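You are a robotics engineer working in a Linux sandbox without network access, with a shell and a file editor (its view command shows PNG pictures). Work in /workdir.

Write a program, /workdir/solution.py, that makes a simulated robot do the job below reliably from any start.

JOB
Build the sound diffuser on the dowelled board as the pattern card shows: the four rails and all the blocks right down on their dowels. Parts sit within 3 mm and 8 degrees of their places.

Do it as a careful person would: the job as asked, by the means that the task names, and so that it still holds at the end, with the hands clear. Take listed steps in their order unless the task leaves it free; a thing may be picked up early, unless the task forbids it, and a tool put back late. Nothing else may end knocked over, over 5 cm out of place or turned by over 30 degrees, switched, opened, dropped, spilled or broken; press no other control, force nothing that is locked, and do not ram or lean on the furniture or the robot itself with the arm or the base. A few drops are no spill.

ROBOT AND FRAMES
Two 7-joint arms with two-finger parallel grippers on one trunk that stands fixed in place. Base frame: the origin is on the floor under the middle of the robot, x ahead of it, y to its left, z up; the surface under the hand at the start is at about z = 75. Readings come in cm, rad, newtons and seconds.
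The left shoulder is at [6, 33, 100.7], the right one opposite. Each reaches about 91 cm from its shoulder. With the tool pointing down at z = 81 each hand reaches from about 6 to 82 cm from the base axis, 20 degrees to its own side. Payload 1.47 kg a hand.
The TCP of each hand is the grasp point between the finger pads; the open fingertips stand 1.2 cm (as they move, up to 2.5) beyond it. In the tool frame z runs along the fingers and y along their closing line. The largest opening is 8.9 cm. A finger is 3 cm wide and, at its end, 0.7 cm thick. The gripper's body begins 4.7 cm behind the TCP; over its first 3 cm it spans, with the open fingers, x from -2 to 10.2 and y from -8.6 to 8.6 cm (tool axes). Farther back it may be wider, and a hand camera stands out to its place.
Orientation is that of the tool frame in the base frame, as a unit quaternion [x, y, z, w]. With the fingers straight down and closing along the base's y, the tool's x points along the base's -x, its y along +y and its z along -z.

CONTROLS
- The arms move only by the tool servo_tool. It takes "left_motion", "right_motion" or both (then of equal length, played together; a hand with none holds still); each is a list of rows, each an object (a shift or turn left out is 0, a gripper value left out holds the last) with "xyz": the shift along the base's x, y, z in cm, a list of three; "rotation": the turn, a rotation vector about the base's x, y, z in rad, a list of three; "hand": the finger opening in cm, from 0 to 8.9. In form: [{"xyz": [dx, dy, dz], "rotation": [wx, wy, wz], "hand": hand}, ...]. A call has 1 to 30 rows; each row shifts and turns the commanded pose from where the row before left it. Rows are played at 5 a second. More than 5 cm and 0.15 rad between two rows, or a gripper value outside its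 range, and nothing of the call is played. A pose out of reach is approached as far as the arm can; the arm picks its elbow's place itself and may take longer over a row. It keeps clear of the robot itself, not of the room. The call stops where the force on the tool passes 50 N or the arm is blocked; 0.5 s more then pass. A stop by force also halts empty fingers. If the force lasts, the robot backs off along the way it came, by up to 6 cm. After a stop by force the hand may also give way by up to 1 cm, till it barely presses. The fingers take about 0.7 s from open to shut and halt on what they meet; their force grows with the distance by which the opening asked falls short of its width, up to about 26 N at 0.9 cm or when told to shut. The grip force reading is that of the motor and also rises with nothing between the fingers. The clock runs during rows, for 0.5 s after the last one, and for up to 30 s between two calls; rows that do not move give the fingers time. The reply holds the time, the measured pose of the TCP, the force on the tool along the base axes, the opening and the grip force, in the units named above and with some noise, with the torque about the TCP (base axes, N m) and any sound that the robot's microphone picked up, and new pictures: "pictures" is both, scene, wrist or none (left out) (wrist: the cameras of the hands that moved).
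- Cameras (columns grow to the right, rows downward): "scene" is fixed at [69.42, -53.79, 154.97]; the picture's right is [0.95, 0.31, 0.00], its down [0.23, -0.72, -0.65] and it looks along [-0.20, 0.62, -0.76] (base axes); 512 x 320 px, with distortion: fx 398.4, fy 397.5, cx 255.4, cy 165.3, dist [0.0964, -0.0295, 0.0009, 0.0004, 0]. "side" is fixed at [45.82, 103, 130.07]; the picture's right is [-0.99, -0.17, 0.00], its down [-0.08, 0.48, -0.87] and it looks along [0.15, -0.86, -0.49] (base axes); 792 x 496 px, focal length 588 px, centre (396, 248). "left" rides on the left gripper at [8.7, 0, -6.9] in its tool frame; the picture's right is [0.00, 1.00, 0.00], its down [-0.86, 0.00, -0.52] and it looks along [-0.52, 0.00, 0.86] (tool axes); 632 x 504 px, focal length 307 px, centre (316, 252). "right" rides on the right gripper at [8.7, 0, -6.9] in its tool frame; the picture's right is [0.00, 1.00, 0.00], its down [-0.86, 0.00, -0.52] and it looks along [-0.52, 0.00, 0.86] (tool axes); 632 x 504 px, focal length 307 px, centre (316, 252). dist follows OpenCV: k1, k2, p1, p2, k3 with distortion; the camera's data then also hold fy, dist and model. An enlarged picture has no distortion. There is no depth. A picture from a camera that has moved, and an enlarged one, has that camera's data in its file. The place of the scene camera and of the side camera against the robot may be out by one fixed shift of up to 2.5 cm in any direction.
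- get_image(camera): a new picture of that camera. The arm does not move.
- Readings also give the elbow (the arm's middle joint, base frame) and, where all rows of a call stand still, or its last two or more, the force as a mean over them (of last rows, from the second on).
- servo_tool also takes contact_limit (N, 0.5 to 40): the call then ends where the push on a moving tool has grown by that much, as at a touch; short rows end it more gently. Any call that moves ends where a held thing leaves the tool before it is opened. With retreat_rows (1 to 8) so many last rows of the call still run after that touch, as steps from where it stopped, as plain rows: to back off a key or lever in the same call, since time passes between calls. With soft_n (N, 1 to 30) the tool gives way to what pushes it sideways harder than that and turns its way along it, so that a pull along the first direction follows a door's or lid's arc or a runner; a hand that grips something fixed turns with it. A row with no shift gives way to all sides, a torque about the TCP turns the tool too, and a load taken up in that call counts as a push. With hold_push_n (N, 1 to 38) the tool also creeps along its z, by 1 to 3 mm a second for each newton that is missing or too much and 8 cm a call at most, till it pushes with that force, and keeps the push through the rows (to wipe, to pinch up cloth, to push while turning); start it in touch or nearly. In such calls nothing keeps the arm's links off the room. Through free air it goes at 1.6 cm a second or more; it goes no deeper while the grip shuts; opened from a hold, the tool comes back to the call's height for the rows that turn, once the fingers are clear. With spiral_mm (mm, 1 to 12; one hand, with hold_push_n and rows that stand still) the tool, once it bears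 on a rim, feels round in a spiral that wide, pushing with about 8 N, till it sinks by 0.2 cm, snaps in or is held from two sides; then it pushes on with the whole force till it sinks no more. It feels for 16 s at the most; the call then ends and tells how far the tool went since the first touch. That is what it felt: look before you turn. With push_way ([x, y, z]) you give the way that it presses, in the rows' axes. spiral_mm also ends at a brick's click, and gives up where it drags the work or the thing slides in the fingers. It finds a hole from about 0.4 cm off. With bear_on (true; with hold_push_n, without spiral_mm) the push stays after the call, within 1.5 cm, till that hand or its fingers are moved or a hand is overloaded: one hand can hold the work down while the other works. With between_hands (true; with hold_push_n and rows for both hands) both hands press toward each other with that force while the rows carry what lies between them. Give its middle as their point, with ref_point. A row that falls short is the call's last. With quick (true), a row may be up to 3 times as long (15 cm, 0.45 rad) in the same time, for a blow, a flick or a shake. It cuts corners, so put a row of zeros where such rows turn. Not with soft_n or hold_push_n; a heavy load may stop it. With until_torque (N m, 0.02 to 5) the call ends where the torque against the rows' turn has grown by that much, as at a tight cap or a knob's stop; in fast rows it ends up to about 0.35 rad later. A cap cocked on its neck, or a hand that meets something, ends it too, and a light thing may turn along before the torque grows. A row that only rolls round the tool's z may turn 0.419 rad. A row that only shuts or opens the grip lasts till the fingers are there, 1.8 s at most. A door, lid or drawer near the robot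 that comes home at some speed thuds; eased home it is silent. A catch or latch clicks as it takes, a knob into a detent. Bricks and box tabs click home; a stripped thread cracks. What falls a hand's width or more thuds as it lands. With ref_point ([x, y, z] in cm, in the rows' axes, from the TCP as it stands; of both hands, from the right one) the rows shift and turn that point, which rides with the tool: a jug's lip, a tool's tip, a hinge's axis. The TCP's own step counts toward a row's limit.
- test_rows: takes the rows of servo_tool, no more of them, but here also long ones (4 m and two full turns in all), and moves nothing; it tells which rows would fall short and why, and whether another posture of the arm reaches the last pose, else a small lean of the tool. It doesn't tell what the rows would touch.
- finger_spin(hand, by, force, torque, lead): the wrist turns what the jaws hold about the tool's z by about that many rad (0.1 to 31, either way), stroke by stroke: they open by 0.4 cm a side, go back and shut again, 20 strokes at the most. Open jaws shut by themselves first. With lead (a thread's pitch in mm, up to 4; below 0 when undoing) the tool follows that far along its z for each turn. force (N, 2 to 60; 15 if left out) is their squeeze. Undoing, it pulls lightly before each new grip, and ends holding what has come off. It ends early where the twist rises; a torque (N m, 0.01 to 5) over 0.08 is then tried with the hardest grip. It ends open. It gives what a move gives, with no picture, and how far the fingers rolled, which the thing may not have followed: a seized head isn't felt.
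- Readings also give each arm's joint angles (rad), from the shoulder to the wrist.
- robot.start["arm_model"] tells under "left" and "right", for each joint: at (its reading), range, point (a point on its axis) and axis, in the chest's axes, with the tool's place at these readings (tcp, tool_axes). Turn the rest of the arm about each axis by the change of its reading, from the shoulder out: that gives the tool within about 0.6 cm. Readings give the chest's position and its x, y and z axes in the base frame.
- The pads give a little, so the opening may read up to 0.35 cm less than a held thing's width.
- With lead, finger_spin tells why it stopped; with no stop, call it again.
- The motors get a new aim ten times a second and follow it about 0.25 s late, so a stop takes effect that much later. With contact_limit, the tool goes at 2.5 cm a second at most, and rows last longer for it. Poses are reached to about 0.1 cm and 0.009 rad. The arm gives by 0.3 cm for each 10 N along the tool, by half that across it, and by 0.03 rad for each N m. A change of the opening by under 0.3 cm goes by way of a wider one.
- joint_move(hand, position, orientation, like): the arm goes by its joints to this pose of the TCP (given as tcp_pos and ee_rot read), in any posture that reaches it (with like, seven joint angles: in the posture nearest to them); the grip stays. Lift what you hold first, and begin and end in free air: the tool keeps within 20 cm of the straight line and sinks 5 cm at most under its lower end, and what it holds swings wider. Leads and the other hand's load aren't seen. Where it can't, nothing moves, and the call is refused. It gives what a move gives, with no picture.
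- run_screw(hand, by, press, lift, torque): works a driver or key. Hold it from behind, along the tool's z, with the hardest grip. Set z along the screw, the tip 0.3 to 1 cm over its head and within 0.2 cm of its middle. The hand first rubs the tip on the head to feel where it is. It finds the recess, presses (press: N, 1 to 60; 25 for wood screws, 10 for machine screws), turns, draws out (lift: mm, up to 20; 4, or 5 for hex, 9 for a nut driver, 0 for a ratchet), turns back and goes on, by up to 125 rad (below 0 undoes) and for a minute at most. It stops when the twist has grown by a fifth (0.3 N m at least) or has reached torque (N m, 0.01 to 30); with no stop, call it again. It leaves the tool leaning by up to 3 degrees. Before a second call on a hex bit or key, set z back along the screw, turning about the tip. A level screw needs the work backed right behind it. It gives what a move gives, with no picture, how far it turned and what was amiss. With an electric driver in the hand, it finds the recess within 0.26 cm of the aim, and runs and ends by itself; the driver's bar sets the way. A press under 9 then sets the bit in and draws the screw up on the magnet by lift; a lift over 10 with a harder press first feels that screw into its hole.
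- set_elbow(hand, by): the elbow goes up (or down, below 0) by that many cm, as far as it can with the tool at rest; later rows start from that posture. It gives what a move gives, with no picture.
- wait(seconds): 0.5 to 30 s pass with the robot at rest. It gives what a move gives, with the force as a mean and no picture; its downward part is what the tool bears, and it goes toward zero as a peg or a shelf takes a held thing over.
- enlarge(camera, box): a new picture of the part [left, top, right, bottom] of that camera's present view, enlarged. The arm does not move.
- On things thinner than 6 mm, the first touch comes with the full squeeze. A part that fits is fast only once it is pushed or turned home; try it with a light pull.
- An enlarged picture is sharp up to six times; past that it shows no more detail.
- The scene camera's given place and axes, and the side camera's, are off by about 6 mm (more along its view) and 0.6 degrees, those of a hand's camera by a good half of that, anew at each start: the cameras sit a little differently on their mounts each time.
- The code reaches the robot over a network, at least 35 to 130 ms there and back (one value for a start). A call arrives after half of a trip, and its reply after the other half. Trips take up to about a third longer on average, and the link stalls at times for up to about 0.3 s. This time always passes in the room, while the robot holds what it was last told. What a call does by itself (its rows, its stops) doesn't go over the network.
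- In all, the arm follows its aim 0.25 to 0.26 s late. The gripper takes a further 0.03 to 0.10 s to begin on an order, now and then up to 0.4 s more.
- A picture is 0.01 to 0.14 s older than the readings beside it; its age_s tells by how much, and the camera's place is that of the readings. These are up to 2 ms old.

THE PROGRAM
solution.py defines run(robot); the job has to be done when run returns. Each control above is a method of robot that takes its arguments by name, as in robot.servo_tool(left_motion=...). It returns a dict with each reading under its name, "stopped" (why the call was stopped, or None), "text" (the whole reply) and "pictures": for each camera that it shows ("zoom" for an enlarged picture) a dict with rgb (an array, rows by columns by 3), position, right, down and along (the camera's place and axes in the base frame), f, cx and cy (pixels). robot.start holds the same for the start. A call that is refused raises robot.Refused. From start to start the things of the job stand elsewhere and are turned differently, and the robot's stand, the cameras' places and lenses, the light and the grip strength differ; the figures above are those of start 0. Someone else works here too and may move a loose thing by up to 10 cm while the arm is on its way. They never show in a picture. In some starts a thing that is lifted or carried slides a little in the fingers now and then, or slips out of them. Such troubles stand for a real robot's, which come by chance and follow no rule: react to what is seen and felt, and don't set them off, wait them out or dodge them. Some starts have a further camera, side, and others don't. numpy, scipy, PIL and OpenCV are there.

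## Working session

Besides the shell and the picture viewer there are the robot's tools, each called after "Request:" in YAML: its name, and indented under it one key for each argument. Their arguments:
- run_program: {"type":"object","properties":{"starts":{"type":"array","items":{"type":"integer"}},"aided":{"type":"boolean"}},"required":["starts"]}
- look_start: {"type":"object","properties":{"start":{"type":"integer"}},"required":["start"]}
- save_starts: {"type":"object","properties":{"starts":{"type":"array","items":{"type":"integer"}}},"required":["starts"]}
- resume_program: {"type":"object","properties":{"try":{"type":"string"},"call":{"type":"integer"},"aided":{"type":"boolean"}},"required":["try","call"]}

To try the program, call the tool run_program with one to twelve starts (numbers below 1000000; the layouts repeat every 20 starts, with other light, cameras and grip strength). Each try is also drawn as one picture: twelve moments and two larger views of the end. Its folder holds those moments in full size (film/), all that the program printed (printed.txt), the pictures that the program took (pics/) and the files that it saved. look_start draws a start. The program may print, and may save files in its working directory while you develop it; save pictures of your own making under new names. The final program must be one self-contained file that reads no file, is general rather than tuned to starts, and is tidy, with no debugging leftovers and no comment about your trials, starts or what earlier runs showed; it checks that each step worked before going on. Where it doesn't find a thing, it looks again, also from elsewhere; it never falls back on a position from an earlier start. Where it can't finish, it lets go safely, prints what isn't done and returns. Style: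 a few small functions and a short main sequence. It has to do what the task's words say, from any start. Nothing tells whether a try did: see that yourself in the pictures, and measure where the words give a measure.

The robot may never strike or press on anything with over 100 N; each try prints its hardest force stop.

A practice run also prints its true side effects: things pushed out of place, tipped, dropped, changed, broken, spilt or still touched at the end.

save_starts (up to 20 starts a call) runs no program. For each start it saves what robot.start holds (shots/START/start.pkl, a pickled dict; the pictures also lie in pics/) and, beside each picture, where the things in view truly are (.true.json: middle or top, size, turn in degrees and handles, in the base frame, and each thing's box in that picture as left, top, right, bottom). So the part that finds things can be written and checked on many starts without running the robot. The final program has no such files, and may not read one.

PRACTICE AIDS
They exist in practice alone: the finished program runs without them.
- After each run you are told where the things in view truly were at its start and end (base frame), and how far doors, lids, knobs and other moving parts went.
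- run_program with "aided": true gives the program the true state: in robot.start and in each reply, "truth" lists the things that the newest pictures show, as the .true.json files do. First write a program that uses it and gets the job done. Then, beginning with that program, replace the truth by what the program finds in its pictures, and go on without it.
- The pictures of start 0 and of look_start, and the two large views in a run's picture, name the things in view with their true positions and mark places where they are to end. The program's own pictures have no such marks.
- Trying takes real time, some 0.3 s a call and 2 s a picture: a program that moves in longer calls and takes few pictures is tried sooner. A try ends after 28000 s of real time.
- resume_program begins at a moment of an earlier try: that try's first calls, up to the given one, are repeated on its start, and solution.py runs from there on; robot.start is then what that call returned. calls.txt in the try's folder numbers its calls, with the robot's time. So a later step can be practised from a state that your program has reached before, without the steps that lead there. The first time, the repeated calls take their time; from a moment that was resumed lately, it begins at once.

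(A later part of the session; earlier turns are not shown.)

```bash
cd /workdir && ls && wc -l src/*.py && cat build.py && cat src/a_model.py
```

```text
build.py
dev
dump.py
dump.txt
mont.py
pics
runs
shots
solution.py
src
src_013
src_017
src_021
start0
  295 src/a_model.py
  433 src/b_vision.py
  148 src/c_hand.py
  611 src/d_job.py
 1487 total
import glob,sys
s='\n'.join(open(f).read().rstrip('\n')+'\n' for f in sorted(glob.glob('/workdir/src/*.py')))
if 'final' not in sys.argv: s+=open('/workdir/dev/debug.py').read().replace('DROPP',(sys.argv+['0'])[1]).replace('DROPK',(sys.argv+['','',''])[3]).replace('DROPN',(sys.argv+['0','0'])[2])
compile(s,'solution.py','exec')
open('/workdir/solution.py','w').write(s);print(s.count('\n'),'lines')
"""Builds the sound diffuser: four rails, then the blocks from the shortest to the tallest.

All parts are found and followed with the hand cameras, by fitting their edges. Lengths are in cm,
angles in degrees, and a pose is a 4 x 4 matrix in the base frame. A hand's pose has its z pointing
up along the fingers, its y along their closing line and its x away from its camera.
"""
import collections
import contextlib
import copy
import itertools

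import cv2
import numpy as np
from scipy.optimize import linear_sum_assignment
from scipy.spatial import Delaunay
from scipy.spatial.transform import Rotation

TABLE = 75.0
BOARD_SIZE = (20.58, 20.58, 1.8)
DOWEL_HEIGHT = 1.7
PITCH = 4.31
RAIL_LINE, RAIL_SHIFT, RAIL_HOLE = 9.5, 0.8, 6.02
WIDTH = 4.12
SIZES = {"rail": (18.8, 1.6, 2.6), "cream": (WIDTH, WIDTH, 5.0), "orange": (WIDTH, WIDTH, 7.5),
         "teal": (WIDTH, WIDTH, 10.0), "brown": (WIDTH, WIDTH, 12.5)}
COLOURS = ("cream", "orange", "teal", "brown")
SHADES = {"rail": (1.5, 0.19, 0.2), "cream": (1.57, 0.19, 0.33), "orange": (1.43, 0.55, 0.74),
          "teal": (1.41, -0.28, 0.14), "brown": (1.31, 0.4, 0.31)}
FINGER = ((3.3, 0.75, 0.0), (3.3, 1.25, 1.1), (4.0, 2.7, 4.2), (4.0, 3.9, 5.3), (4.0, 5.1, 6.5))


class Trouble(Exception):
    """A step did not work; `spot` is where to look, and `weight` how much it counts toward giving up."""

    def __init__(self, what, spot=None, weight=1):
        super().__init__(what)
        self.spot, self.weight = spot, weight


class OutOfReach(Trouble):
    """The arm fell short of a pose."""


# ---------------------------------------------------------------- shapes

def frame(position=(0, 0, 0), yaw=0.0, pitch=0.0):
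    pose = np.eye(4)
    if yaw or pitch:
        pose[:3, :3] = Rotation.from_euler("ZY", [yaw, pitch], degrees=True).as_matrix()
    pose[:3, 3] = position
    return pose


def twist(step):
    """The pose reached by a shift and a rotation vector (rad), given as six numbers."""
    pose = frame(step[:3])
    pose[:3, :3] = Rotation.from_rotvec(step[3:]).as_matrix()
    return pose


def raised(pose, by):
    return frame((0, 0, by)) @ pose


def inverse(pose):
    return np.linalg.inv(pose)


def apply(pose, points):
    return np.asarray(points) @ pose[:3, :3].T + pose[:3, 3]


def unit(vectors):
    return vectors / np.maximum(np.linalg.norm(vectors, axis=-1, keepdims=True), 1e-9)


def heading(pose):
    return np.degrees(np.arctan2(-pose[0, 1], pose[1, 1]))


def rotation_of(pose):
    return Rotation.from_matrix(pose[:3, :3])


def wrap(angle, period=360):
    return (angle + period / 2) % period - period / 2


def ring(centre, radius, angles):
    """Points and tangents of a level circle."""
    out = np.c_[np.cos(angles), np.sin(angles), 0 * angles]
    return centre + radius * out, np.cross([0, 0, 1], out)


QUARTER_TURNS = [twist(np.r_[0, 0, 0, turn]).round() for turn in Rotation.create_group("O").as_rotvec()]
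FACES_UP = [np.eye(4), frame(pitch=90), frame(yaw=90, pitch=90)]
CORNERS = np.array(list(itertools.product((-1, 1), repeat=3)))


class Box:
    """A box with slightly rounded edges; its pose is that of its middle."""

    def __init__(self, pose, size, rounding=0.0):
        self.pose, self.half, self.rounding = pose, np.array(size) / 2, rounding

    @property
    def centre(self):
        return self.pose[:3, 3]

    def boxes(self):
        return [self]

    def solids(self):
        return self.boxes()

    def extents(self, axes):
        """The box's lengths along the axes of a frame that is given in its own."""
        return 2 * self.half @ abs(axes[:3, :3])

    def tops(self):
        return [(np.eye(4), self.half)]

    def distance(self, points):
        return np.linalg.norm(np.maximum(abs(apply(inverse(self.pose), points)) - self.half, 0), axis=-1)

    def corners(self):
        return apply(self.pose, self.half * CORNERS)

    def grid(self, spacing=3.0):
        """Points all through the box, no farther apart than the spacing."""
        steps = (np.linspace(-half, half, int(2 * half / spacing) + 2) for half in self.half)
        return apply(self.pose, list(itertools.product(*steps)))

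    def crossing(self, starts, ends):
        """The shares of their length at which lines enter and leave the box."""
        local = inverse(self.pose)
        start = apply(local, starts)
        ray = apply(local, ends) - start + 1e-9
        near, far = (-self.half - start) / ray, (self.half - start) / ray
        return np.minimum(near, far).max(1), np.maximum(near, far).min(1)

    def hides(self, eye, points):
        enter, leave = self.crossing(eye, points)
        return (enter < leave) & (leave > 0) & (leave < 1)

    def contour(self, view):
        """Points and tangents along the edges that face the camera."""
        eye = apply(inverse(self.pose), view.eye)
        reach = np.linalg.norm(eye)
        points, tangents = [], []
        for a, sb, sc in itertools.product(range(3), (-1, 1), (-1, 1)):
            along, nb, nc = np.roll(np.eye(3), -a, 0) * [[1], [sb], [sc]]
            corner = (nb + nc) * self.half
            facing = np.array([(eye - corner) @ nb, (eye - corner) @ nc])
            widths = facing * 2 * abs(np.array([nc, nb]) @ self.half) * view.f / reach ** 2
            if facing.max() <= 0 or ((widths > 0) & (widths < 2.5)).any():
                continue
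            out = unit(nb + nc) if facing.min() > 0 else unit(abs(facing[1]) * nb + abs(facing[0]) * nc)
            count = int(np.clip(2 * self.half[a] * view.f / reach / 7, 3, 24))
            steps = np.linspace(-1, 1, count) * (self.half[a] - 0.35)
            points.append(corner + self.rounding * (out - nb - nc) + np.outer(steps, along))
            tangents.append(np.tile(along, (count, 1)))
        return self.in_base(points, tangents)

    def in_base(self, points, tangents):
        empty = [np.zeros((0, 3))]
        return apply(self.pose, np.vstack(empty + points)), np.vstack(empty + tangents) @ self.pose[:3, :3].T


class Part(Box):
    """A rail or a block; its z points away from the face that goes onto the board."""

    def __init__(self, kind, pose):
        super().__init__(pose, SIZES[kind], 0.06 if kind == "rail" else 0.1)
        self.kind, self.was_set_down = kind, False

    def width(self, grip):
        return 2 * self.half[abs(grip[:3, 1]).argmax()]

    def turns_from_upright(self):
        up = self.pose[2, :3]
        axis = abs(up).argmax()
        return 0 if axis == 2 and up[2] > 0 else 1 if axis == 0 or (axis == 1 and self.kind != "rail") else 2

    def stands(self):
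        return self.pose[2, 2] > 0.999 and self.centre[2] - self.half[2] < TABLE + 0.1

    def reversed(self):
        return Part(self.kind, self.pose @ frame(pitch=180))

    def uppermost(self):
        """A turn that brings the part's z to the face that is uppermost now."""
        return max(QUARTER_TURNS, key=lambda turn: (self.pose @ turn)[2, 2])

    def flattened(self, turn=None):
        """The part lying flat on the table at this place, with the z side of `turn` uppermost."""
        turn = self.uppermost() if turn is None else turn
        position = (*self.centre[:2], TABLE + self.extents(turn)[2] / 2)
        return Part(self.kind, frame(position, heading(self.pose @ turn)) @ turn.T)

    def contour(self, view):
        points, tangents = super().contour(view)
        if self.kind == "rail" and apply(inverse(self.pose), view.eye)[2] > self.half[2]:
            holes = [ring([x, 0, self.half[2]], 0.33, np.arange(20) * np.pi / 10) for x in (-RAIL_HOLE, RAIL_HOLE)]
            more = self.in_base(*map(list, zip(*holes)))
            points, tangents = np.vstack([points, more[0]]), np.vstack([tangents, more[1]])
        return points, tangents


class Slot:
    """The place of one part, in the board's frame."""

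    def __init__(self, kind, x, y, yaw=0):
        self.kind, self.filled = kind, False
        self.pose = frame((x, y, (BOARD_SIZE[2] + SIZES[kind][2]) / 2), yaw)

    def dowels(self):
        spots = ((-RAIL_HOLE, 0.3), (RAIL_HOLE, 0.3)) if self.kind == "rail" else ((0, 0.4),)
        return [(apply(self.pose, [x, 0, -SIZES[self.kind][2] / 2]), radius) for x, radius in spots]


class Board(Box):
    """The board with its dowels and with the parts that sit on it."""

    def __init__(self, pose):
        super().__init__(pose, BOARD_SIZE, 0.06)
        self.kind = "board"
        sides = [frame(yaw=yaw) @ frame((RAIL_LINE, RAIL_SHIFT, 0), 90) for yaw in (0, 90, 180, 270)]
        self.rails = [Slot("rail", *side[:2, 3], heading(side)) for side in sides]
        self.lay_out([["cream"] * 4] * 4)

    def lay_out(self, pattern):
        self.slots = self.rails + [Slot(pattern[i][j], (i - 1.5) * PITCH, (j - 1.5) * PITCH)
                                   for i in range(4) for j in range(4)]

    def part_in(self, slot):
        return Part(slot.kind, self.pose @ slot.pose)

    def boxes(self):
        return [self] + [self.part_in(slot) for slot in self.slots if slot.filled]

    def dowels(self):
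        return [dowel for slot in self.slots if not slot.filled for dowel in slot.dowels()]

    def solids(self):
        return self.boxes() + [Box(self.pose @ frame(foot), (2 * radius, 2 * radius, 3))
                               for foot, radius in self.dowels()]

    def tops(self):
        return super().tops() + [(slot.pose, np.array(SIZES[slot.kind]) / 2) for slot in self.slots if slot.filled]

    def contour(self, view):
        eye = apply(inverse(self.pose), view.eye)
        points, tangents = [], []
        for foot, radius in self.dowels():
            ray = eye - foot
            if np.hypot(*ray[:2]) > 0.25 * ray[2]:
                bearing = np.arctan2(ray[1], ray[0])
                arc, arc_tangents = ring(foot, radius, bearing + np.array([-0.7, 0, 0.7]))
                flanks = ring(foot, radius, bearing + np.array([-1, 1]) * np.pi / 2)[0]
                points += [arc, flanks + [0, 0, 0.4], flanks + [0, 0, 0.9]]
                tangents += [arc_tangents, np.tile([0, 0, 1.0], (4, 1))]
        pieces = [super().contour(view), self.in_base(points, tangents)]
        pieces += [part.contour(view) for part in self.boxes()[1:]]
        return np.vstack([piece[0] for piece in pieces]), np.vstack([piece[1] for piece in pieces])


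def gaps(these, those):
    """How far each of these boxes is at least from each of those; below 0 where they overlap."""
    pairs = np.broadcast_arrays(np.array([box.pose.T for box in these])[:, None], [box.pose.T for box in those])
    (axes, others), apart = (poses[..., :3, :3] for poses in pairs), (pairs[0] - pairs[1])[..., 3, :3, None]
    crossed = np.cross(axes[..., None, :], others[..., None, :, :]).reshape(len(these), len(those), 9, 3)
    lines = unit(np.concatenate([axes, others, crossed + 1e-6], 2))
    spans = (abs(lines @ axes.swapaxes(2, 3)) @ np.array([box.half for box in these])[:, None, :, None] +
             abs(lines @ others.swapaxes(2, 3)) @ np.array([box.half for box in those])[:, :, None])
    return (abs(lines @ apart) - spans).max((2, 3))


def clearance(box, things):
    return gaps([box], [other for thing in things for other in thing.boxes()]).min()


def fingertip(opening):
    """How far the fingertips stand beyond the TCP."""
    return np.sqrt(5.5 ** 2 - (opening / 2 - 0.9) ** 2) - 3.0


def gripper_boxes(pose, opening):
    """The gripper as boxes: five for each finger, then its body, the camera, the wrist and the forearm."""
    tip, side = fingertip(opening), opening / 2
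    shapes = [((0, sign * (side + thickness / 2), start + 2 - tip), (width, thickness, 4.0))
              for sign, (width, thickness, start) in itertools.product((-1, 1), FINGER)]
    shapes += [((0, 0, 9.5), (4.6, 10.6, 9.8)), ((-8.7, 0, 9.3), (3.2, 2.8, 6.0)),
               ((1.2, 0, 10.5), (10.0, 10.6, 6.0)), ((0, 0, 24), (18, 18, 16))]
    return [Box(pose @ frame(middle), size) for middle, size in shapes]
```

```bash
cd /workdir && cat src/c_hand.py
```

```text
# ---------------------------------------------------------------- moving

OPEN = 8.9
SHOULDER, ARM_LENGTH, HAND_LENGTH, WRIST_OFFSET, WRIST_RANGE = (6, 33, 100.7), 63.0, 24.7, 7.6, 152
HULL = np.vstack([box.corners() for opening in (1.6, 5.3) for box in gripper_boxes(np.eye(4), opening)])


def rows_between(start, target, turn, step):
    """Servo rows from one pose to another; the heading changes by `turn`, and the lean evenly along with it."""
    shift = target[:3, 3] - start[:3, 3]
    first, last = (rotation_of(frame(yaw=-heading(pose)) @ pose).as_rotvec() for pose in (start, target))
    angle = np.hypot(np.radians(turn), np.linalg.norm(last - first))
    count = int(max(np.linalg.norm(shift) / step, angle / max(0.14, step / 30))) + 1
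    way = [rotation_of(frame(yaw=heading(start) + share * turn)) * Rotation.from_rotvec(first + share * (last - first))
           for share in np.linspace(0, 1, count + 1)]
    return [{"xyz": (shift / count).tolist(), "rotation": (after * before.inv()).as_rotvec().tolist()}
            for before, after in zip(way, way[1:])]


def headroom(pose, points=HULL):
    """How far the gripper stays above the table at that pose."""
    return (points @ pose[2, :3]).min() + pose[2, 3] - TABLE


class Hand:
    """One arm with its gripper and camera. `load` is the part it holds and `grip` its own pose in that part."""

    def __init__(self, robot, side):
        self.robot, self.side, self.sign = robot, side, 1 if side == "left" else -1
        self.shoulder = np.array(SHOULDER) * (1, self.sign, 1)
        self.mount, self.load, self.grip, self.parked = np.eye(4), None, None, False
        self.read(robot.start)
        self.aim, self.usual = self.pose, self.joints

    def read(self, reply):
        self.pose = frame(reply[f"{self.side}_tcp_pos"])
        self.pose[:3, :3] = Rotation.from_quat(reply[f"{self.side}_ee_rot"]).as_matrix() * (-1, 1, -1)
        self.opening = reply[f"{self.side}_opening"]
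        self.force = np.array(reply[f"{self.side}_force"])
        self.joints = np.degrees(reply[f"{self.side}_joint angles"])
        if self.load:
            self.load.pose = self.pose @ inverse(self.grip)

    def look(self):
        picture = self.robot.get_image(camera=self.side)["pictures"][self.side]
        return View(picture, self, self.pose, self.opening)

    def bearing(self, pose):
        x, y = pose[:2, 3] - self.shoulder[:2]
        return np.degrees(np.arctan2(y, x))

    def wrist_for(self, pose):
        """About where the last joint stands at that pose."""
        return wrap(self.sign * (heading(pose) - self.bearing(pose)) - 180)

    def stretch(self, pose):
        x, y, z = apply(inverse(pose), self.shoulder)
        return np.hypot(np.hypot(x, y) - WRIST_OFFSET, z - HAND_LENGTH)

    def reaches(self, pose):
        in_front = apply(pose, (0, 0, HAND_LENGTH))[0] > 20
        return in_front and self.stretch(pose) <= ARM_LENGTH and abs(self.wrist_for(pose)) < WRIST_RANGE

    def play(self, rows, **options):
        """Plays the rows and tells whether they were cut short."""
        for first in range(0, len(rows), 30):
            reply = self.robot.servo_tool(**{f"{self.side}_motion": rows[first:first + 30]}, **options)
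            self.read(reply)
            if reply["stopped"]:
                return True
        return False

    def check_load(self):
        if self.load and self.opening < self.load.width(self.grip) - 0.6:
            lost, self.load = self.load, None
            self.set_fingers(lost.width(self.grip) + 0.8)
            raise Trouble(f"the {lost.kind} part slipped out of the fingers", lost.centre)

    def is_at(self, pose):
        error = inverse(pose) @ self.pose
        return np.linalg.norm(error[:3, 3]) < 0.8 and rotation_of(error).magnitude() < 0.05

    def turn_to(self, target):
        """The change of heading that leads to the target the way round that the wrist allows."""
        rough = self.sign * (self.wrist_for(target) - self.joints[6]) + self.bearing(target) - self.bearing(self.aim)
        return rough + wrap(heading(target) - heading(self.aim) - rough)

    def can_follow(self, lifted, over, target):
        """Whether the arm can rise to the first pose, swing to the second and come down to the third."""
        rows = rows_between(self.aim, lifted, 0, 20) + rows_between(lifted, over, self.turn_to(over), 10)
        rows += rows_between(over, target, 0, 20)
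        return "fall short" not in self.robot.test_rows(**{f"{self.side}_motion": rows[:30]})["text"]

    def move(self, target, turn=None, opening=None, step=None, **options):
        """Goes straight to the target and tells whether it touched something on the way."""
        turn = wrap(heading(target) - heading(self.aim)) if turn is None else turn
        rows = rows_between(self.aim, target, turn, step or (2.0 if self.load else 4.0))
        if opening is not None:
            rows[0]["hand"] = float(opening)
        stopped = self.play(rows + [{"xyz": [0, 0, 0]}], **options)
        level = stopped and len(rows) * np.linalg.norm(rows[0]["rotation"]) < 0.01
        arrived = not stopped and self.is_at(target)
        self.aim = (target if arrived or level else self.pose).copy()
        self.aim[:3, 3] = (self.pose + target)[:3, 3] / 2 if arrived else self.pose[:3, 3]
        self.check_load()
        return stopped

    def go(self, target, **options):
        """Goes to the target through free air."""
        if self.move(target, **options):
            raise Trouble("the hand met something on its way", self.pose[:3, 3])
        if not self.is_at(target):
            raise OutOfReach("the arm did not get where it should")

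    def tangled(self):
        return self.joints[5] < 15 or abs(self.joints[4]) > 75

    def untangle(self):
        """Brings the wrist back to its usual posture, in front of the shoulder."""
        try:
            self.read(self.robot.joint_move(hand=self.side, like=np.radians([*self.usual[:6], 0]).tolist(),
                                            position=[42, 30 * self.sign, 108], orientation=[1, 0, 0, 0]))
        except self.robot.Refused as refusal:
            raise OutOfReach("the arm does not get back to its usual posture") from refusal
        self.aim = self.pose

    def press(self):
        """Pushes down lightly and gives way to the sides, so that a hole slides onto its dowel."""
        self.play([{"xyz": [0, 0, 0]}] * 16, hold_push_n=6, soft_n=1, push_way=[0, 0, -1])
        self.aim = raised(self.pose, -0.06 * np.clip(self.force[2], 0, 8))
        self.check_load()

    def stroke(self, way):
        """Moves along while pressing down lightly."""
        self.play([{"xyz": [0, 0, 0]}] * 5 + [{"xyz": (way / 25).tolist()}] * 25, hold_push_n=4)
        self.aim = self.pose

    def set_fingers(self, opening):
        self.play([{"hand": float(min(opening, OPEN))}, {"xyz": [0, 0, 0]}])

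    def take(self, part):
        """Notes the part as held, centred and squared by the pads."""
        local = inverse(self.pose) @ part.pose
        side = local[:3, abs(local[1, :3]).argmax()]
        square = twist(np.r_[0, 0, 0, np.cross(side * np.sign(side[1]), (0, 1, 0))])
        local[:3, :3], local[1, 3] = square[:3, :3] @ local[:3, :3], 0
        self.load, self.grip = part, inverse(local)
```

```bash
cd /workdir && sed -n 1,330p src/d_job.py
```

```text
# ---------------------------------------------------------------- planning

PAD = frame((0, 0, 1.2))
SLIDE = 2.0


def attempt(step, *arguments):
    """Takes the step and tells whether it worked."""
    try:
        step(*arguments)
    except Trouble as trouble:
        print(trouble)
        return False
    return True


def symmetries(kind):
    """The turns about its z after which a part looks the same."""
    return [frame(yaw=yaw) for yaw in range(0, 360, 180 if kind == "rail" else 90)]


def passing(part, grip):
    """The opening at which the fingers pass the part."""
    return part.width(grip) + (0.8 if part.kind == "rail" else 1.2)


def seating_grips(kind):
    """Hand poses in a part's frame from which it can be seated, the better ones first."""
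    depths, shifts = ((0.7, -0.1), (0, -2, 2, -4)) if kind == "rail" else ((2.2, 0.9), (0,))
    return [frame((shift, 0, SIZES[kind][2] / 2 - depth)) @ PAD for depth, shift in itertools.product(depths, shifts)]


def rests(part, grip):
    """The ways to put a part in that grip on the table, the nearest to upright first."""
    ways = [part.flattened(turn) for turn in QUARTER_TURNS if turn[:3, 1] @ grip[:3, 1] > 0.9]
    ways = [way for way in ways if (way.pose @ grip)[2, 2] > -0.1]
    return sorted(ways, key=lambda way: (headroom(way.pose @ grip) < 0.05, way.turns_from_upright(),
                                         -(way.pose @ grip)[2, 2]))


def awkwardness(pose):
    """Grows as the hand leans and as its body comes near the table."""
    return 4 * (1 - pose[2, 2]) + 0.7 * max(3 - headroom(pose, HULL[HULL[:, 2] > 4]), 0)


def moving_grips(part):
    """Hand poses in the part's frame for moving it; first those that turn it upright with ease."""
    found = []
    for turn in QUARTER_TURNS:
        length, width, height = part.extents(turn)
        if width > 7.6 or (part.pose @ turn)[2, 2] < 0.55:
            continue
        shifts = np.linspace(-1, 1, 5 if length > 6 else 3) * max(length / 2 - 1.5, 0.7)
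        depths = (7.0, 4.5, 2.0, 1.3, 0.7, 0.0)[0 if height > 15 else 2:]
        for lean, depth, shift in itertools.product(range(-45, 91, 15), depths, shifts):
            grip = turn @ frame((shift, 0, height / 2 - depth), 0, lean) @ PAD
            pose = part.pose @ grip
            if pose[2, 2] > -0.1 and headroom(pose) > 0.25 and clearance(part, gripper_boxes(pose, width)[-4:]) > 0.5:
                rest = rests(part, grip)[0]
                effort = max(awkwardness(pose), awkwardness(rest.pose @ grip)) + max(2 - depth, 0) ** 2 / 2
                found.append((rest.turns_from_upright(), effort + 0.1 * (abs(shift) - depth), grip))
    return [grip for *_, grip in sorted(found, key=lambda one: one[:2])]


def righting_grips(part):
    """Those of the moving grips that bring the part nearer to upright."""
    return [grip for grip in moving_grips(part) if rests(part, grip)[0].turns_from_upright() < part.turns_from_upright()]


def touched(boxes, things, margin):
    owners, solids = zip(*((thing, box) for thing in things for box in thing.solids()))
    return {thing for thing, gap in zip(owners, gaps(boxes, solids).min(0)) if gap < margin}


def in_the_way(part, grip, things, margin):
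    """The things that the gripper would touch while it comes to hold the part in that grip."""
    pose, opening = part.pose @ grip, passing(part, grip)
    boxes = gripper_boxes(pose, opening) + gripper_boxes(pose, part.width(grip))[:6:5]
    if pose[2, 2] < 0.99:
        boxes += gripper_boxes(pose @ frame((0, 0, 4.5)), opening)
    return touched(boxes, things, margin)


class Table:
    """What is known of the table, and how the hands go about above it and look at it."""

    def __init__(self, robot):
        self.builder, self.helper = Hand(robot, "left"), Hand(robot, "right")
        self.board, self.card, self.room, self.loose = None, None, None, []

    @property
    def hands(self):
        return self.builder, self.helper

    def things(self, but=None):
        return [thing for thing in (self.board, self.card, *self.loose) if thing and thing is not but]

    def open_slots(self, kind):
        return [slot for slot in self.board.slots if slot.kind == kind and not slot.filled]

    def missing(self, kind):
        known = self.loose + [hand.load for hand in self.hands if hand.load]
        return len(self.open_slots(kind)) - sum(part.kind == kind for part in known)

    def above(self, pose, load=None, grip=None, way=None):
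        """The pose raised till the gripper, and the load in that grip even if it slides, can level out over things.

        These are all things, or where a way is given, those that stand along it.
        """
        tops = np.vstack([[0, 0, 0]] + [box.grid() if way is not None else box.corners()
                                        for thing in self.things(but=load) for box in thing.solids()])
        points = np.vstack([HULL, Part(load.kind, raised(inverse(grip), -SLIDE)).grid()]) if load else HULL
        heights = points @ unit(np.linspace((0, 0, 1), pose[2, :3], 5)).T
        if way is None:
            under = max(tops[:, 2].max(), TABLE + SIZES["brown"][2])
        else:
            aside = np.linalg.norm(tops[:, None, :2] - way, axis=2).min(1)
            radii = np.sqrt(np.maximum(np.square(points).sum(1)[:, None] - heights ** 2, 0))
            under = np.where(aside < radii[..., None] + 2.5, tops[:, 2], TABLE + 2).max(2)
        return raised(pose, max((under + 2 - heights).max() - pose[2, 3], 0))

    # ---- going places

    def route(self, hand, target):
        """The poses over the hand and over the target between which it passes everything. Loads are carried low."""
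        way = np.linspace(hand.aim[:2, 3], target[:2, 3], 30) if hand.load else None
        return [self.above(pose, hand.load, hand.grip, way) for pose in (hand.aim, target)]

    def fly(self, hand, target):
        """Takes the hand over everything to a pose above the target."""
        lifted, over = self.route(hand, target)
        hand.parked = False
        if lifted[2, 3] > hand.aim[2, 3] + 0.3:
            hand.go(lifted)
        hand.go(over, turn=hand.turn_to(over), opening=None if hand.load else OPEN)

    def straighten(self, hand):
        if hand.tangled() and not hand.load:
            hand.move(raised(self.above(hand.aim), 6))
            hand.untangle()

    def park(self, hand):
        if not hand.parked:
            self.straighten(hand)
            self.fly(hand, frame((28, 50 * hand.sign, 108), 90 * hand.sign))
            hand.parked = True

    def make_ready(self, hand):
        """Gets the other hand out of the way, and this one into its usual posture."""
        self.park(self.helper if hand is self.builder else self.builder)
        self.straighten(hand)

    def view_from(self, hand, x, y, z, yaw, pitch=0):
        """A picture from that pose of the hand, or from as near to it as the arm gets."""
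        pose = frame((x, y, z), yaw, pitch)
        pose[0, 3] += max(24 - apply(pose, (0, 0, HAND_LENGTH))[0], 0)
        while hand.stretch(pose) > ARM_LENGTH:
            pose[:2, 3] += unit(hand.shoulder[:2] - pose[:2, 3])
        while abs(hand.wrist_for(pose)) >= WRIST_RANGE:
            pose = pose @ frame(yaw=-5 * hand.sign * np.sign(hand.wrist_for(pose)))
        self.make_ready(hand)
        with contextlib.suppress(OutOfReach):
            self.fly(hand, pose)
        view = hand.look()
        if hand.load:
            view.in_front.append(Part(hand.load.kind, hand.load.pose))
        return view

    # ---- finding things

    def find_board(self):
        board = copy.copy(self.board) or Board(frame((48, 19, TABLE + BOARD_SIZE[2] / 2)))
        yaw, (x, y) = heading(board.pose), board.centre[:2]
        for dx, dy in (0, 0), (8, -12), (-8, 12), (8, 12), (-8, -12), (0, -30):
            view = self.view_from(self.builder, x + dx - 6, y + dy, 106, 180, 16)
            area = (x + dx - 20, x + dx + 20, y + dy - 25, y + dy + 25)
            for board.pose in search(board, [view], area, np.arange(yaw - 45, yaw + 45, 3), 3):
                if fit(board, [view], self.loose) > 0.55:
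                    self.board = board
                    return view
        raise Trouble("the board was not found")

    def find_pattern(self):
        x, y = self.board.centre[:2]
        for dx, dy, *rest in (11, 6, 103, 180, 31), (9, 10, 106, 90), (1, 0, 106, 10), (14, -6, 105, 180, 31):
            reading = read_card(self.view_from(self.builder, x + dx, y + dy, *rest), self.board)
            if reading:
                self.board.lay_out(reading[0])
                self.card = reading[1]
                return
        raise Trouble("the card could not be read")

    def calibrate(self, hand, views, moves):
        if fit_mount(hand, self.board, views, self.loose, moves) < 0.55:
            raise Trouble("the pictures of the board do not agree")

    def scan(self, hand, shift=0):
        """Pictures of the table on the hand's own side of the board."""
        x, y = self.board.centre[:2]
        return [self.view_from(hand, x + dx + shift, y + hand.sign * (dy + shift), 108, hand.sign * yaw)
                for dx, dy, yaw in ((-6, 42, 270), (6, 24, 270), (6, 32, 90), (-6, 18, 90))]

    def survey(self):
        """Finds the board, the pattern and the parts, and measures how the cameras sit on the hands."""
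        self.card, self.loose = None, []
        views = [self.find_board()]
        self.builder, self.helper = sorted(self.hands, key=lambda hand: hand.stretch(self.board.pose))
        x, y = self.board.centre[:2]
        views += [self.view_from(self.builder, x + dx, y + dy, z, yaw)
                  for dx, dy, z, yaw in ((0, -2, 101, 90), (0, 5, 96, 180), (5, 1, 103, 270))]
        self.calibrate(self.builder, [view for view in views if view.camera is self.builder], ON_TABLE)
        self.find_pattern()
        views += self.scan(self.builder)
        far_side = self.scan(self.helper)
        self.calibrate(self.helper, far_side, ON_TABLE[:0])
        self.take_stock(views + far_side)
        self.room = Delaunay([corner[:2] for thing in (self.board, *self.loose) for corner in thing.corners()])

    def still_there(self, thing, views):
        """Refits a thing that the pictures show well; False where they show its place without it."""
        others, twin = self.things(but=thing), copy.copy(thing)
        if match(twin, views, others)[1] < 30:
            return True
        quality = fit(twin, views, others)
        if quality > 0.55:
            thing.pose = twin.pose
        return quality > (0.45 if len(views) > 1 else 0.3)

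    def check_loose(self, views):
        """Forgets the loose parts that are not where they were, and gives them."""
        gone = [part for part in self.loose if not self.still_there(part, views)]
        self.loose = [part for part in self.loose if part not in gone]
        return gone

    def candidates(self, kind, views, spot):
        """Fitted poses of such a part with their match: standing anywhere, or lying any way near the spot."""
        x, y = self.board.centre[:2]
        yaws = range(-90, 90, 3) if kind == "rail" else range(-45, 45, 6)
        for pose in search(Part(kind, np.eye(4)).flattened(), views, (x - 28, x + 36, y - 58, y + 58), yaws, 10):
            part = Part(kind, pose)
            yield fit(part, views, self.things()), part
        for turn in FACES_UP[:3 if kind == "rail" else 2] if spot is not None else ():
            for pose in hunt(kind, turn, views, self.things(), spot):
                part = Part(kind, pose)
                yield fit_freely(part, views, self.things()), part

    def believes(self, part, quality, views):
        """Whether a fitted part is real. The many edges of the board and the card call for a better match."""
        others = self.things()
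        doubtful = clearance(part, [self.board]) < 0.5 or clearance(part, [self.card]) < 0.5 and not part.stands()
        return (quality > (0.68 if doubtful else 0.55)
                and clearance(part, [self.board, *self.loose]) > -0.9 and self.card.distance(part.centre) > 0.5
                and match(part, views, others)[1] >= 30 and has_its_colour(part, views, others))

    def take_stock(self, views, spot=None):
        """Checks the loose parts and searches for the missing ones."""
        self.check_loose(views)
        found = [one for kind in filter(self.missing, SIZES) for one in self.candidates(kind, views, spot)]
        for quality, part in sorted(found, key=lambda one: -one[0]):
            if self.missing(part.kind) and self.believes(part, quality, views):
                self.note(part, views)

    def note(self, part, views):
        """Adds a part that was found, with its hole at the likelier end; it may also sit in a slot of its own."""
        for slot in self.open_slots(part.kind):
            if np.linalg.norm(self.board.part_in(slot).centre - part.centre) < 0.4 and abs(part.pose[2, 2]) > 0.998:
                slot.filled = True
                return
        ends = sorted((part, part.reversed()), key=lambda one: -one.pose[2, 2])
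        self.loose.append(max(ends, key=lambda one: lightness_of_top(one, views, self.things())))

    def look_around(self, spot):
        """Takes stock from all round the spot."""
        hand = min(self.hands, key=lambda hand: np.linalg.norm(spot[:2] - hand.shoulder[:2]))
        views = [self.view_from(hand, spot[0] + dx, spot[1] + dy, 108, yaw, pitch) for dx, dy, yaw, pitch in
                 ((0, -4, 90, 0), (-15, 0, 180, 25), (-6, 0, 180, 20), (6, 0, 180, 5), (0, 4, 270, 0))]
        if not self.still_there(self.board, views):
            self.find_board()
        self.take_stock(views, spot)

    def look_everywhere(self):
        """Takes stock all over the table, till nothing is missing."""
        for dx, dy in (0, 0), (0, 28), (0, -28), (18, 22), (18, -22), (0, 48), (0, -48):
            if any(map(self.missing, SIZES)):
                self.look_around(self.board.centre + (dx, dy, 0) + RANDOM.uniform(-3, 3, 3))


class Job(Table):
    """The steps of the job. `failed` holds the hand poses of picks and placings that did not work."""

    def __init__(self, robot):
        super().__init__(robot)
        self.failed = []

    # ---- choosing grips and places

    def gets_to(self, hand, part, grip):
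        pose = part.pose @ grip
        return pose[2, 2] > -0.1 and hand.reaches(pose) and hand.reaches(self.above(pose, part, grip))

    def tried(self, pose):
        return any(np.allclose(pose[:3, :3], bad[:3, :3], atol=0.2) and np.allclose(pose, bad, atol=2)
                   for bad in self.failed)

    def holds(self, hands, part, grips):
        """The ways to take the part: what is in the way, part, hand and grip."""
        for grip, hand in itertools.product(grips, hands):
            if not self.tried(part.pose @ grip) and self.gets_to(hand, part, grip):
                yield in_the_way(part, grip, self.things(but=part), 0.25), part, hand, grip

    def drags(self, part):
        """The ways to drag the part till it can be taken: what is in the way, hand, its first pose and the shift."""
        others, grips, turn = self.things(but=part), moving_grips(part), part.uppermost()
        top, yaw = apply(part.pose @ turn, part.extents(turn) * (0, 0, 0.5)), heading(part.pose @ turn)
        for reach, bearing in itertools.product((2.5, 5, 9), range(0, 360, 45)):
            way = apply(frame(yaw=yaw + bearing), (reach, 0, 0))
            path = [Part(part.kind, frame(share * way) @ part.pose) for share in (0.25, 0.5, 0.75, 1)]
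            if all(in_the_way(path[-1], grip, [self.board, self.card], 0.8) for grip in grips):
                continue
            for quarter, hand in itertools.product((0, 90, 180, 270), self.hands):
                start = frame(top + (0, 0, fingertip(0)), yaw + quarter)
                fingers = [box for share in (0, 0.5, 1) for box in gripper_boxes(frame(share * way) @ start, 0)]
                if not self.tried(start) and hand.reaches(self.above(start)) and hand.reaches(frame(way) @ start):
                    yield touched(fingers, others, 0.1) | touched(path, others, -0.3), hand, start, way

    def seats(self, part, grip):
        """The builder's ways to seat the part, best with the camera over the board: what is in the way, slot, turn."""
        ways, others = [], self.things(but=part)
        for slot, turn in itertools.product(self.open_slots(part.kind), symmetries(part.kind)):
```

```bash
cd /workdir && sed -n 331,700p src/d_job.py
```

```text
            seated = self.board.part_in(slot)
            if self.gets_to(self.builder, seated, turn @ grip):
                pose = seated.pose @ turn @ grip
                shaft = Box(raised(seated.pose, 10), 2 * seated.half + (0, 0, 20))
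                on_top = {other for other in self.loose if not other.stands() and clearance(shaft, [other]) < 0.1}
                blockers = on_top | in_the_way(seated, turn @ grip, others, 0.15)
                ways.append((len(blockers), pose[:3, 0] @ (self.board.centre - pose[:3, 3]), blockers, slot, turn))
        return [way[2:] for way in sorted(ways, key=lambda way: way[:2])]

    def easiest(self, plans, waiting=()):
        """The first of the plans with the fewest things in its way, all of them loose and not waiting for it."""
        best = None
        for plan in plans:
            if plan[0] <= set(self.loose) - set(waiting) and (not best or len(plan[0]) < len(best[0])):
                best = plan
                if not plan[0]:
                    break
        return best

    def free_spots(self, part):
        """Roomy places in the work area; best those near the part and the board and away from the table's edge."""
        spots = self.board.centre + list(itertools.product(np.arange(-15, 9, 1.5), np.arange(-45, 45, 1.5), [0]))
        spots = spots[self.room.find_simplex(spots[:, :2]) >= 0]
        for place in [part.centre] + [pose[:3, 3] for pose in self.failed]:
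            spots = spots[np.linalg.norm(spots[:, :2] - place[:2], axis=1) > 5]
        room = np.minimum(np.min([thing.distance(spots) for thing in self.things()], 0), 8)
        cost = sum(0.04 * np.linalg.norm(spots - thing.centre, axis=1) for thing in (part, self.board))
        cost += 0.3 * np.maximum(self.board.centre[0] - 7 - spots[:, 0], 0) - room
        spots = spots[[index for index in np.argsort(cost) if room[index] > 2]]
        return spots[first_of_each(spots / 4)]

    def places(self, hand, rest):
        """Where the hand can put its load down so that it rests that way, in the builder's reach."""
        grip, things = hand.grip, self.things()
        for spot, turn in itertools.product(self.free_spots(hand.load), (0, 45, -45, 90, -90, 135, -135, 180)):
            yaw = heading(hand.pose) - heading(rest.pose @ grip) + turn
            placed = Part(rest.kind, frame((*spot[:2], 0), yaw) @ frame((*-rest.centre[:2], 0)) @ rest.pose)
            if (self.builder.stretch(frame((*spot[:2], 100))) < ARM_LENGTH - 2 and self.gets_to(hand, placed, grip)
                    and clearance(placed, things) > 1 and not in_the_way(placed, grip, things, 0.8)):
                yield placed

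    def place_for(self, hand):
        """The hand's load as it is to be put down: as near to upright as may be, and best where it can be turned on."""
        for rest in rests(hand.load, hand.grip):
            for onward in righting_grips(rest)[:30], []:
                for placed in self.places(hand, rest):
                    pose = placed.pose @ hand.grip
                    if ((not onward or any(not hold[0] for hold in self.holds(self.hands, placed, onward)))
                            and hand.can_follow(*self.route(hand, pose), pose)):
                        return placed
        raise Trouble("there is no room to set a part down")

    # ---- handling

    def pick(self, part, hand, grip):
        """Checks the part from above and grips it; False where it proves that this grip will not do."""
        pose = part.pose @ grip
        self.failed.append(pose)
        self.make_ready(hand)
        lookout = raised(pose @ frame((0, 0, 4.5)), 4.5)
        if not hand.can_follow(*self.route(hand, lookout), pose):
            return False
        self.fly(hand, lookout)
        view = hand.look()
        self.loose.remove(part)
        if fit(part, [view], self.things(), spans=(0.9, 0.9, 0.12)) < 0.45:
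            raise Trouble(f"the {part.kind} part is not where it was", part.centre)
        self.loose.append(part)
        for gone in self.check_loose([view]):
            raise Trouble(f"the {gone.kind} part is not where it was", gone.centre)
        if lightness_of_top(part, [view], self.things(but=part)) < CLEAR_HOLE:
            part.pose = part.reversed().pose
            return False
        if in_the_way(part, grip, self.things(but=part), 0.1):
            raise Trouble("something is in the way of the fingers", part.centre)
        hand.go(part.pose @ grip @ frame((0, 0, 4.5)), opening=passing(part, grip), contact_limit=6)
        hand.go(part.pose @ grip, contact_limit=6)
        hand.set_fingers(0)
        self.loose.remove(part)
        if abs(hand.opening - part.width(grip)) > 0.4:
            hand.set_fingers(hand.opening + 1.2)
            raise Trouble("the fingers missed the part", part.centre)
        self.failed.pop()
        hand.take(part)
        return True

    def see_load(self, hand, view):
        """Measures how the load lies in the fingers."""
        twin = copy.copy(hand.load)
        quality = fit_load(twin, hand.pose, view, self.things())
        if quality > 0.45:
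            hand.load.pose, hand.grip = twin.pose, inverse(twin.pose) @ hand.pose
        return quality > 0.45

    def release(self, hand):
        """Lets go, draws back and takes a picture."""
        part, hand.load = hand.load, None
        hand.set_fingers(passing(part, hand.grip))
        hand.move(self.above(raised(hand.aim, 6)))
        return hand.look()

    def set_down(self, hand):
        """Puts the load on the table."""
        part, placed = hand.load, self.place_for(hand)
        self.failed.append(placed.pose @ hand.grip)
        self.fly(hand, placed.pose @ hand.grip)
        self.see_load(hand, hand.look())
        pose = placed.pose @ hand.grip
        hand.go(raised(pose, 1.2), contact_limit=6)
        hand.move(raised(pose, -0.8), step=0.2, contact_limit=4)
        self.failed.pop()
        part.pose, part.was_set_down = part.flattened().pose, True
        self.loose.append(part)
        for gone in self.check_loose([self.release(hand)]):
            raise Trouble(f"the {gone.kind} part did not stay in its place", gone.centre)

    def drag(self, hand, start, way):
        """Slides a part along under the tips of the shut fingers, and looks at what came of it."""
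        self.failed.append(start)
        self.make_ready(hand)
        self.fly(hand, start)
        hand.set_fingers(0)
        if hand.move(raised(start, 1), contact_limit=4) or hand.move(raised(start, -1), step=0.2, contact_limit=2):
            hand.stroke(way)
        hand.move(self.above(hand.aim))
        self.look_around(hand.pose[:3, 3])

    def move_aside(self, part, waiting=()):
        """Moves the part, or first what is in the way of that, to a free spot, and turns it toward upright."""
        hold = part.was_set_down and self.easiest(self.holds(self.hands, part, righting_grips(part)), waiting)
        hold = hold or self.easiest(self.holds(self.hands, part, moving_grips(part)), waiting)
        blockers, *plan = hold or self.easiest(self.drags(part), waiting) or [None]
        if blockers:
            self.move_aside(max(blockers, key=lambda other: other.centre[2]), (*waiting, part))
        elif hold:
            if self.pick(*plan):
                self.set_down(plan[1])
        elif plan:
            self.drag(*plan)
        else:
            self.failed.clear()
            self.loose.remove(part)
            raise Trouble(f"no hand gets at the {part.kind} part", part.centre, 2)

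    def way_in(self, slot):
        """How far above its seat a part first comes among its neighbours, and a shift that keeps it off them."""
        seated = self.board.part_in(slot)
        near = [part for part in self.board.boxes()[1:] if clearance(seated, [part]) < 1]
        if not near:
            return DOWEL_HEIGHT, np.zeros(3)
        shifts = list(itertools.product((0, -0.12, 0.12), (0, -0.12, 0.12), [0])) @ self.board.pose[:3, :3].T
        spaces = gaps([Part(slot.kind, frame(shift) @ seated.pose) for shift in shifts], near)
        cost = np.exp(-spaces / 0.1).sum(1) + 0.1 * np.linalg.norm(shifts, axis=1)
        return max(2 * part.half[2] for part in near), shifts[cost.argmin()]

    def line_up(self, slot, turn):
        """Measures the board and the load, and gives the hand's pose at the seat."""
        hand, twin = self.builder, copy.copy(self.board)
        view = hand.look()
        if fit(twin, [view], [*self.loose, hand.load], spans=(0.6, 0.6, 0.04)) < 0.4:
            self.find_board()
            raise Trouble("the board was not where it had been", self.board.centre)
        self.board.pose = twin.pose
        if not self.see_load(hand, view):
            raise Trouble("the part is not seen in the fingers")
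        return self.board.pose @ slot.pose @ turn @ hand.grip

    def lower(self, pose, entry, aside):
        """Lowers the load gently, keeping its foot in line, and tells whether it came right down."""
        hand = self.builder
        foot = apply(inverse(hand.grip), (0, 0, -hand.load.half[2]))
        for height, shift in (entry + 0.7, aside), (max(entry - 0.5, 2.2), aside), (2.2, aside), (2.0, 0 * aside):
            target = raised(frame(shift) @ pose, height)
            target[:2, 3] += (pose - hand.pose)[:2, :3] @ foot * (height < entry + 0.7)
            if hand.move(target, step=0.35, contact_limit=4):
                return False
        hand.press()
        return hand.pose[2, 3] < pose[2, 3] + 0.3

    def check_seated(self, slot, view):
        """Makes sure from a picture that the part sits in its slot, right down."""
        part, upward = self.board.part_in(slot), np.eye(6)[[2]]
        slot.filled = False
        sweep(part, [view], self.things(), upward, np.array([2.0]))
        quality = refine(part, [view], self.things(), np.eye(6)[:3], (0.05, 0.05, 0.5))
        slot.filled = quality > 0.4 and part.centre[2] < self.board.part_in(slot).centre[2] + 0.6
        if not slot.filled:
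            raise Trouble(f"the {slot.kind} part is not right down on its dowels", part.centre)

    def seat(self, slot, turn):
        """Puts the load onto its dowels, and lets go once it is right down."""
        hand = self.builder
        self.fly(hand, self.board.pose @ slot.pose @ turn @ hand.grip)
        entry, aside = self.way_in(slot)
        if hand.load.centre[2] > self.board.part_in(slot).centre[2] + entry + 3.5:
            hand.move(raised(self.line_up(slot, turn), entry + 1.3), contact_limit=6)
        for nudge in (0, 0), (0, 0), (0.12, 0), (-0.12, 0), (0, 0.12), (0, -0.12):
            pose = frame((*nudge, 0)) @ self.line_up(slot, turn)
            if self.lower(pose, entry, aside):
                slot.filled = True
                return self.check_seated(slot, self.release(hand))
            hand.move(raised(hand.aim, max(pose[2, 3] + entry + 1.3 - hand.aim[2, 3], 1)), step=1)
        raise Trouble(f"the {slot.kind} part does not go onto its dowels")

    def seatings(self, parts):
        """The builder's ways to take one of these parts and seat it: what is in the way, part, hand and grip."""
        for grip in seating_grips(parts[0].kind):
            for there, *_ in self.seats(parts[0], grip)[:1]:
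                for part in parts:
                    grips = [turn @ grip for turn in symmetries(part.kind) if part.pose[2, 2] > 0.85]
                    yield from ((there | here, *rest) for here, *rest in self.holds([self.builder], part, grips))

    def advance(self, kind):
        """Seats one part of that kind, or makes one ready for that. Fallen parts come first."""
        hand = self.builder
        parts = sorted((part for part in self.loose if part.kind == kind), key=lambda part: -hand.stretch(part.pose))
        if not parts:
            raise Trouble(f"the next {kind} part was not found", weight=5)
        for part in self.loose:
            if not part.stands() and (part.kind == kind or clearance(part, [self.board]) < 1):
                return self.move_aside(part)
        plan = self.easiest(self.seatings(parts))
        if not plan or plan[0]:
            self.move_aside(max(plan[0], key=lambda other: other.centre[2]) if plan else parts[0])
        elif self.pick(*plan[1:]):
            for blockers, slot, turn in self.seats(hand.load, hand.grip)[:1]:
                return self.seat(slot, turn)
            self.set_down(hand)

    def recover(self, spots):
        """Gets the hands empty and clear, and looks again at the spots where something went wrong."""
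        for hand in self.hands:
            if hand.load:
                self.set_down(hand)
                spots.append(self.loose.pop().centre)
        while spots:
            self.look_around(spots[-1])
            spots[:] = [spot for spot in spots if np.linalg.norm((spot - spots[-1])[:2]) > 6]
        self.look_everywhere()

    def build(self):
        """Works on till every slot is filled, or too much has gone wrong with one of them."""
        spots, setbacks, upset = [], collections.Counter(), True
        while kinds := [slot.kind for slot in self.board.slots if not slot.filled]:
            setbacks[len(kinds)] += 0.3
            if setbacks[len(kinds)] > 15:
                return
            try:
                if upset:
                    self.recover(spots)
                    upset = False
                self.advance(min(kinds, key=list(SIZES).index))
            except Trouble as trouble:
                print(trouble)
                setbacks[len(kinds)] += trouble.weight
                spots, upset = spots + [trouble.spot] * (trouble.spot is not None), True

    def leave_load(self, hand):
        """Lowers the load where the hand is, till it touches, and lets go."""
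        hand.move(raised(hand.aim, TABLE - hand.aim[2, 3]), contact_limit=4)
        self.release(hand)

    def finish(self):
        """Lets go of anything still held, parks the hands and says what is not done."""
        for hand, step in itertools.product(self.hands, (self.set_down, self.leave_load)):
            if hand.load:
                attempt(step, hand)
        for hand in self.hands:
            attempt(self.park, hand)
        left = [slot.kind for slot in self.board.slots if not slot.filled] if self.card else ["everything"]
        print("Not done, still to be seated: " + ", ".join(left) if left else "The diffuser is built.")


def run(robot):
    job = Job(robot)
    try:
        if any(attempt(job.survey) for _ in range(3)):
            job.build()
    except robot.Refused as refusal:
        print(refusal)
    job.finish()
```

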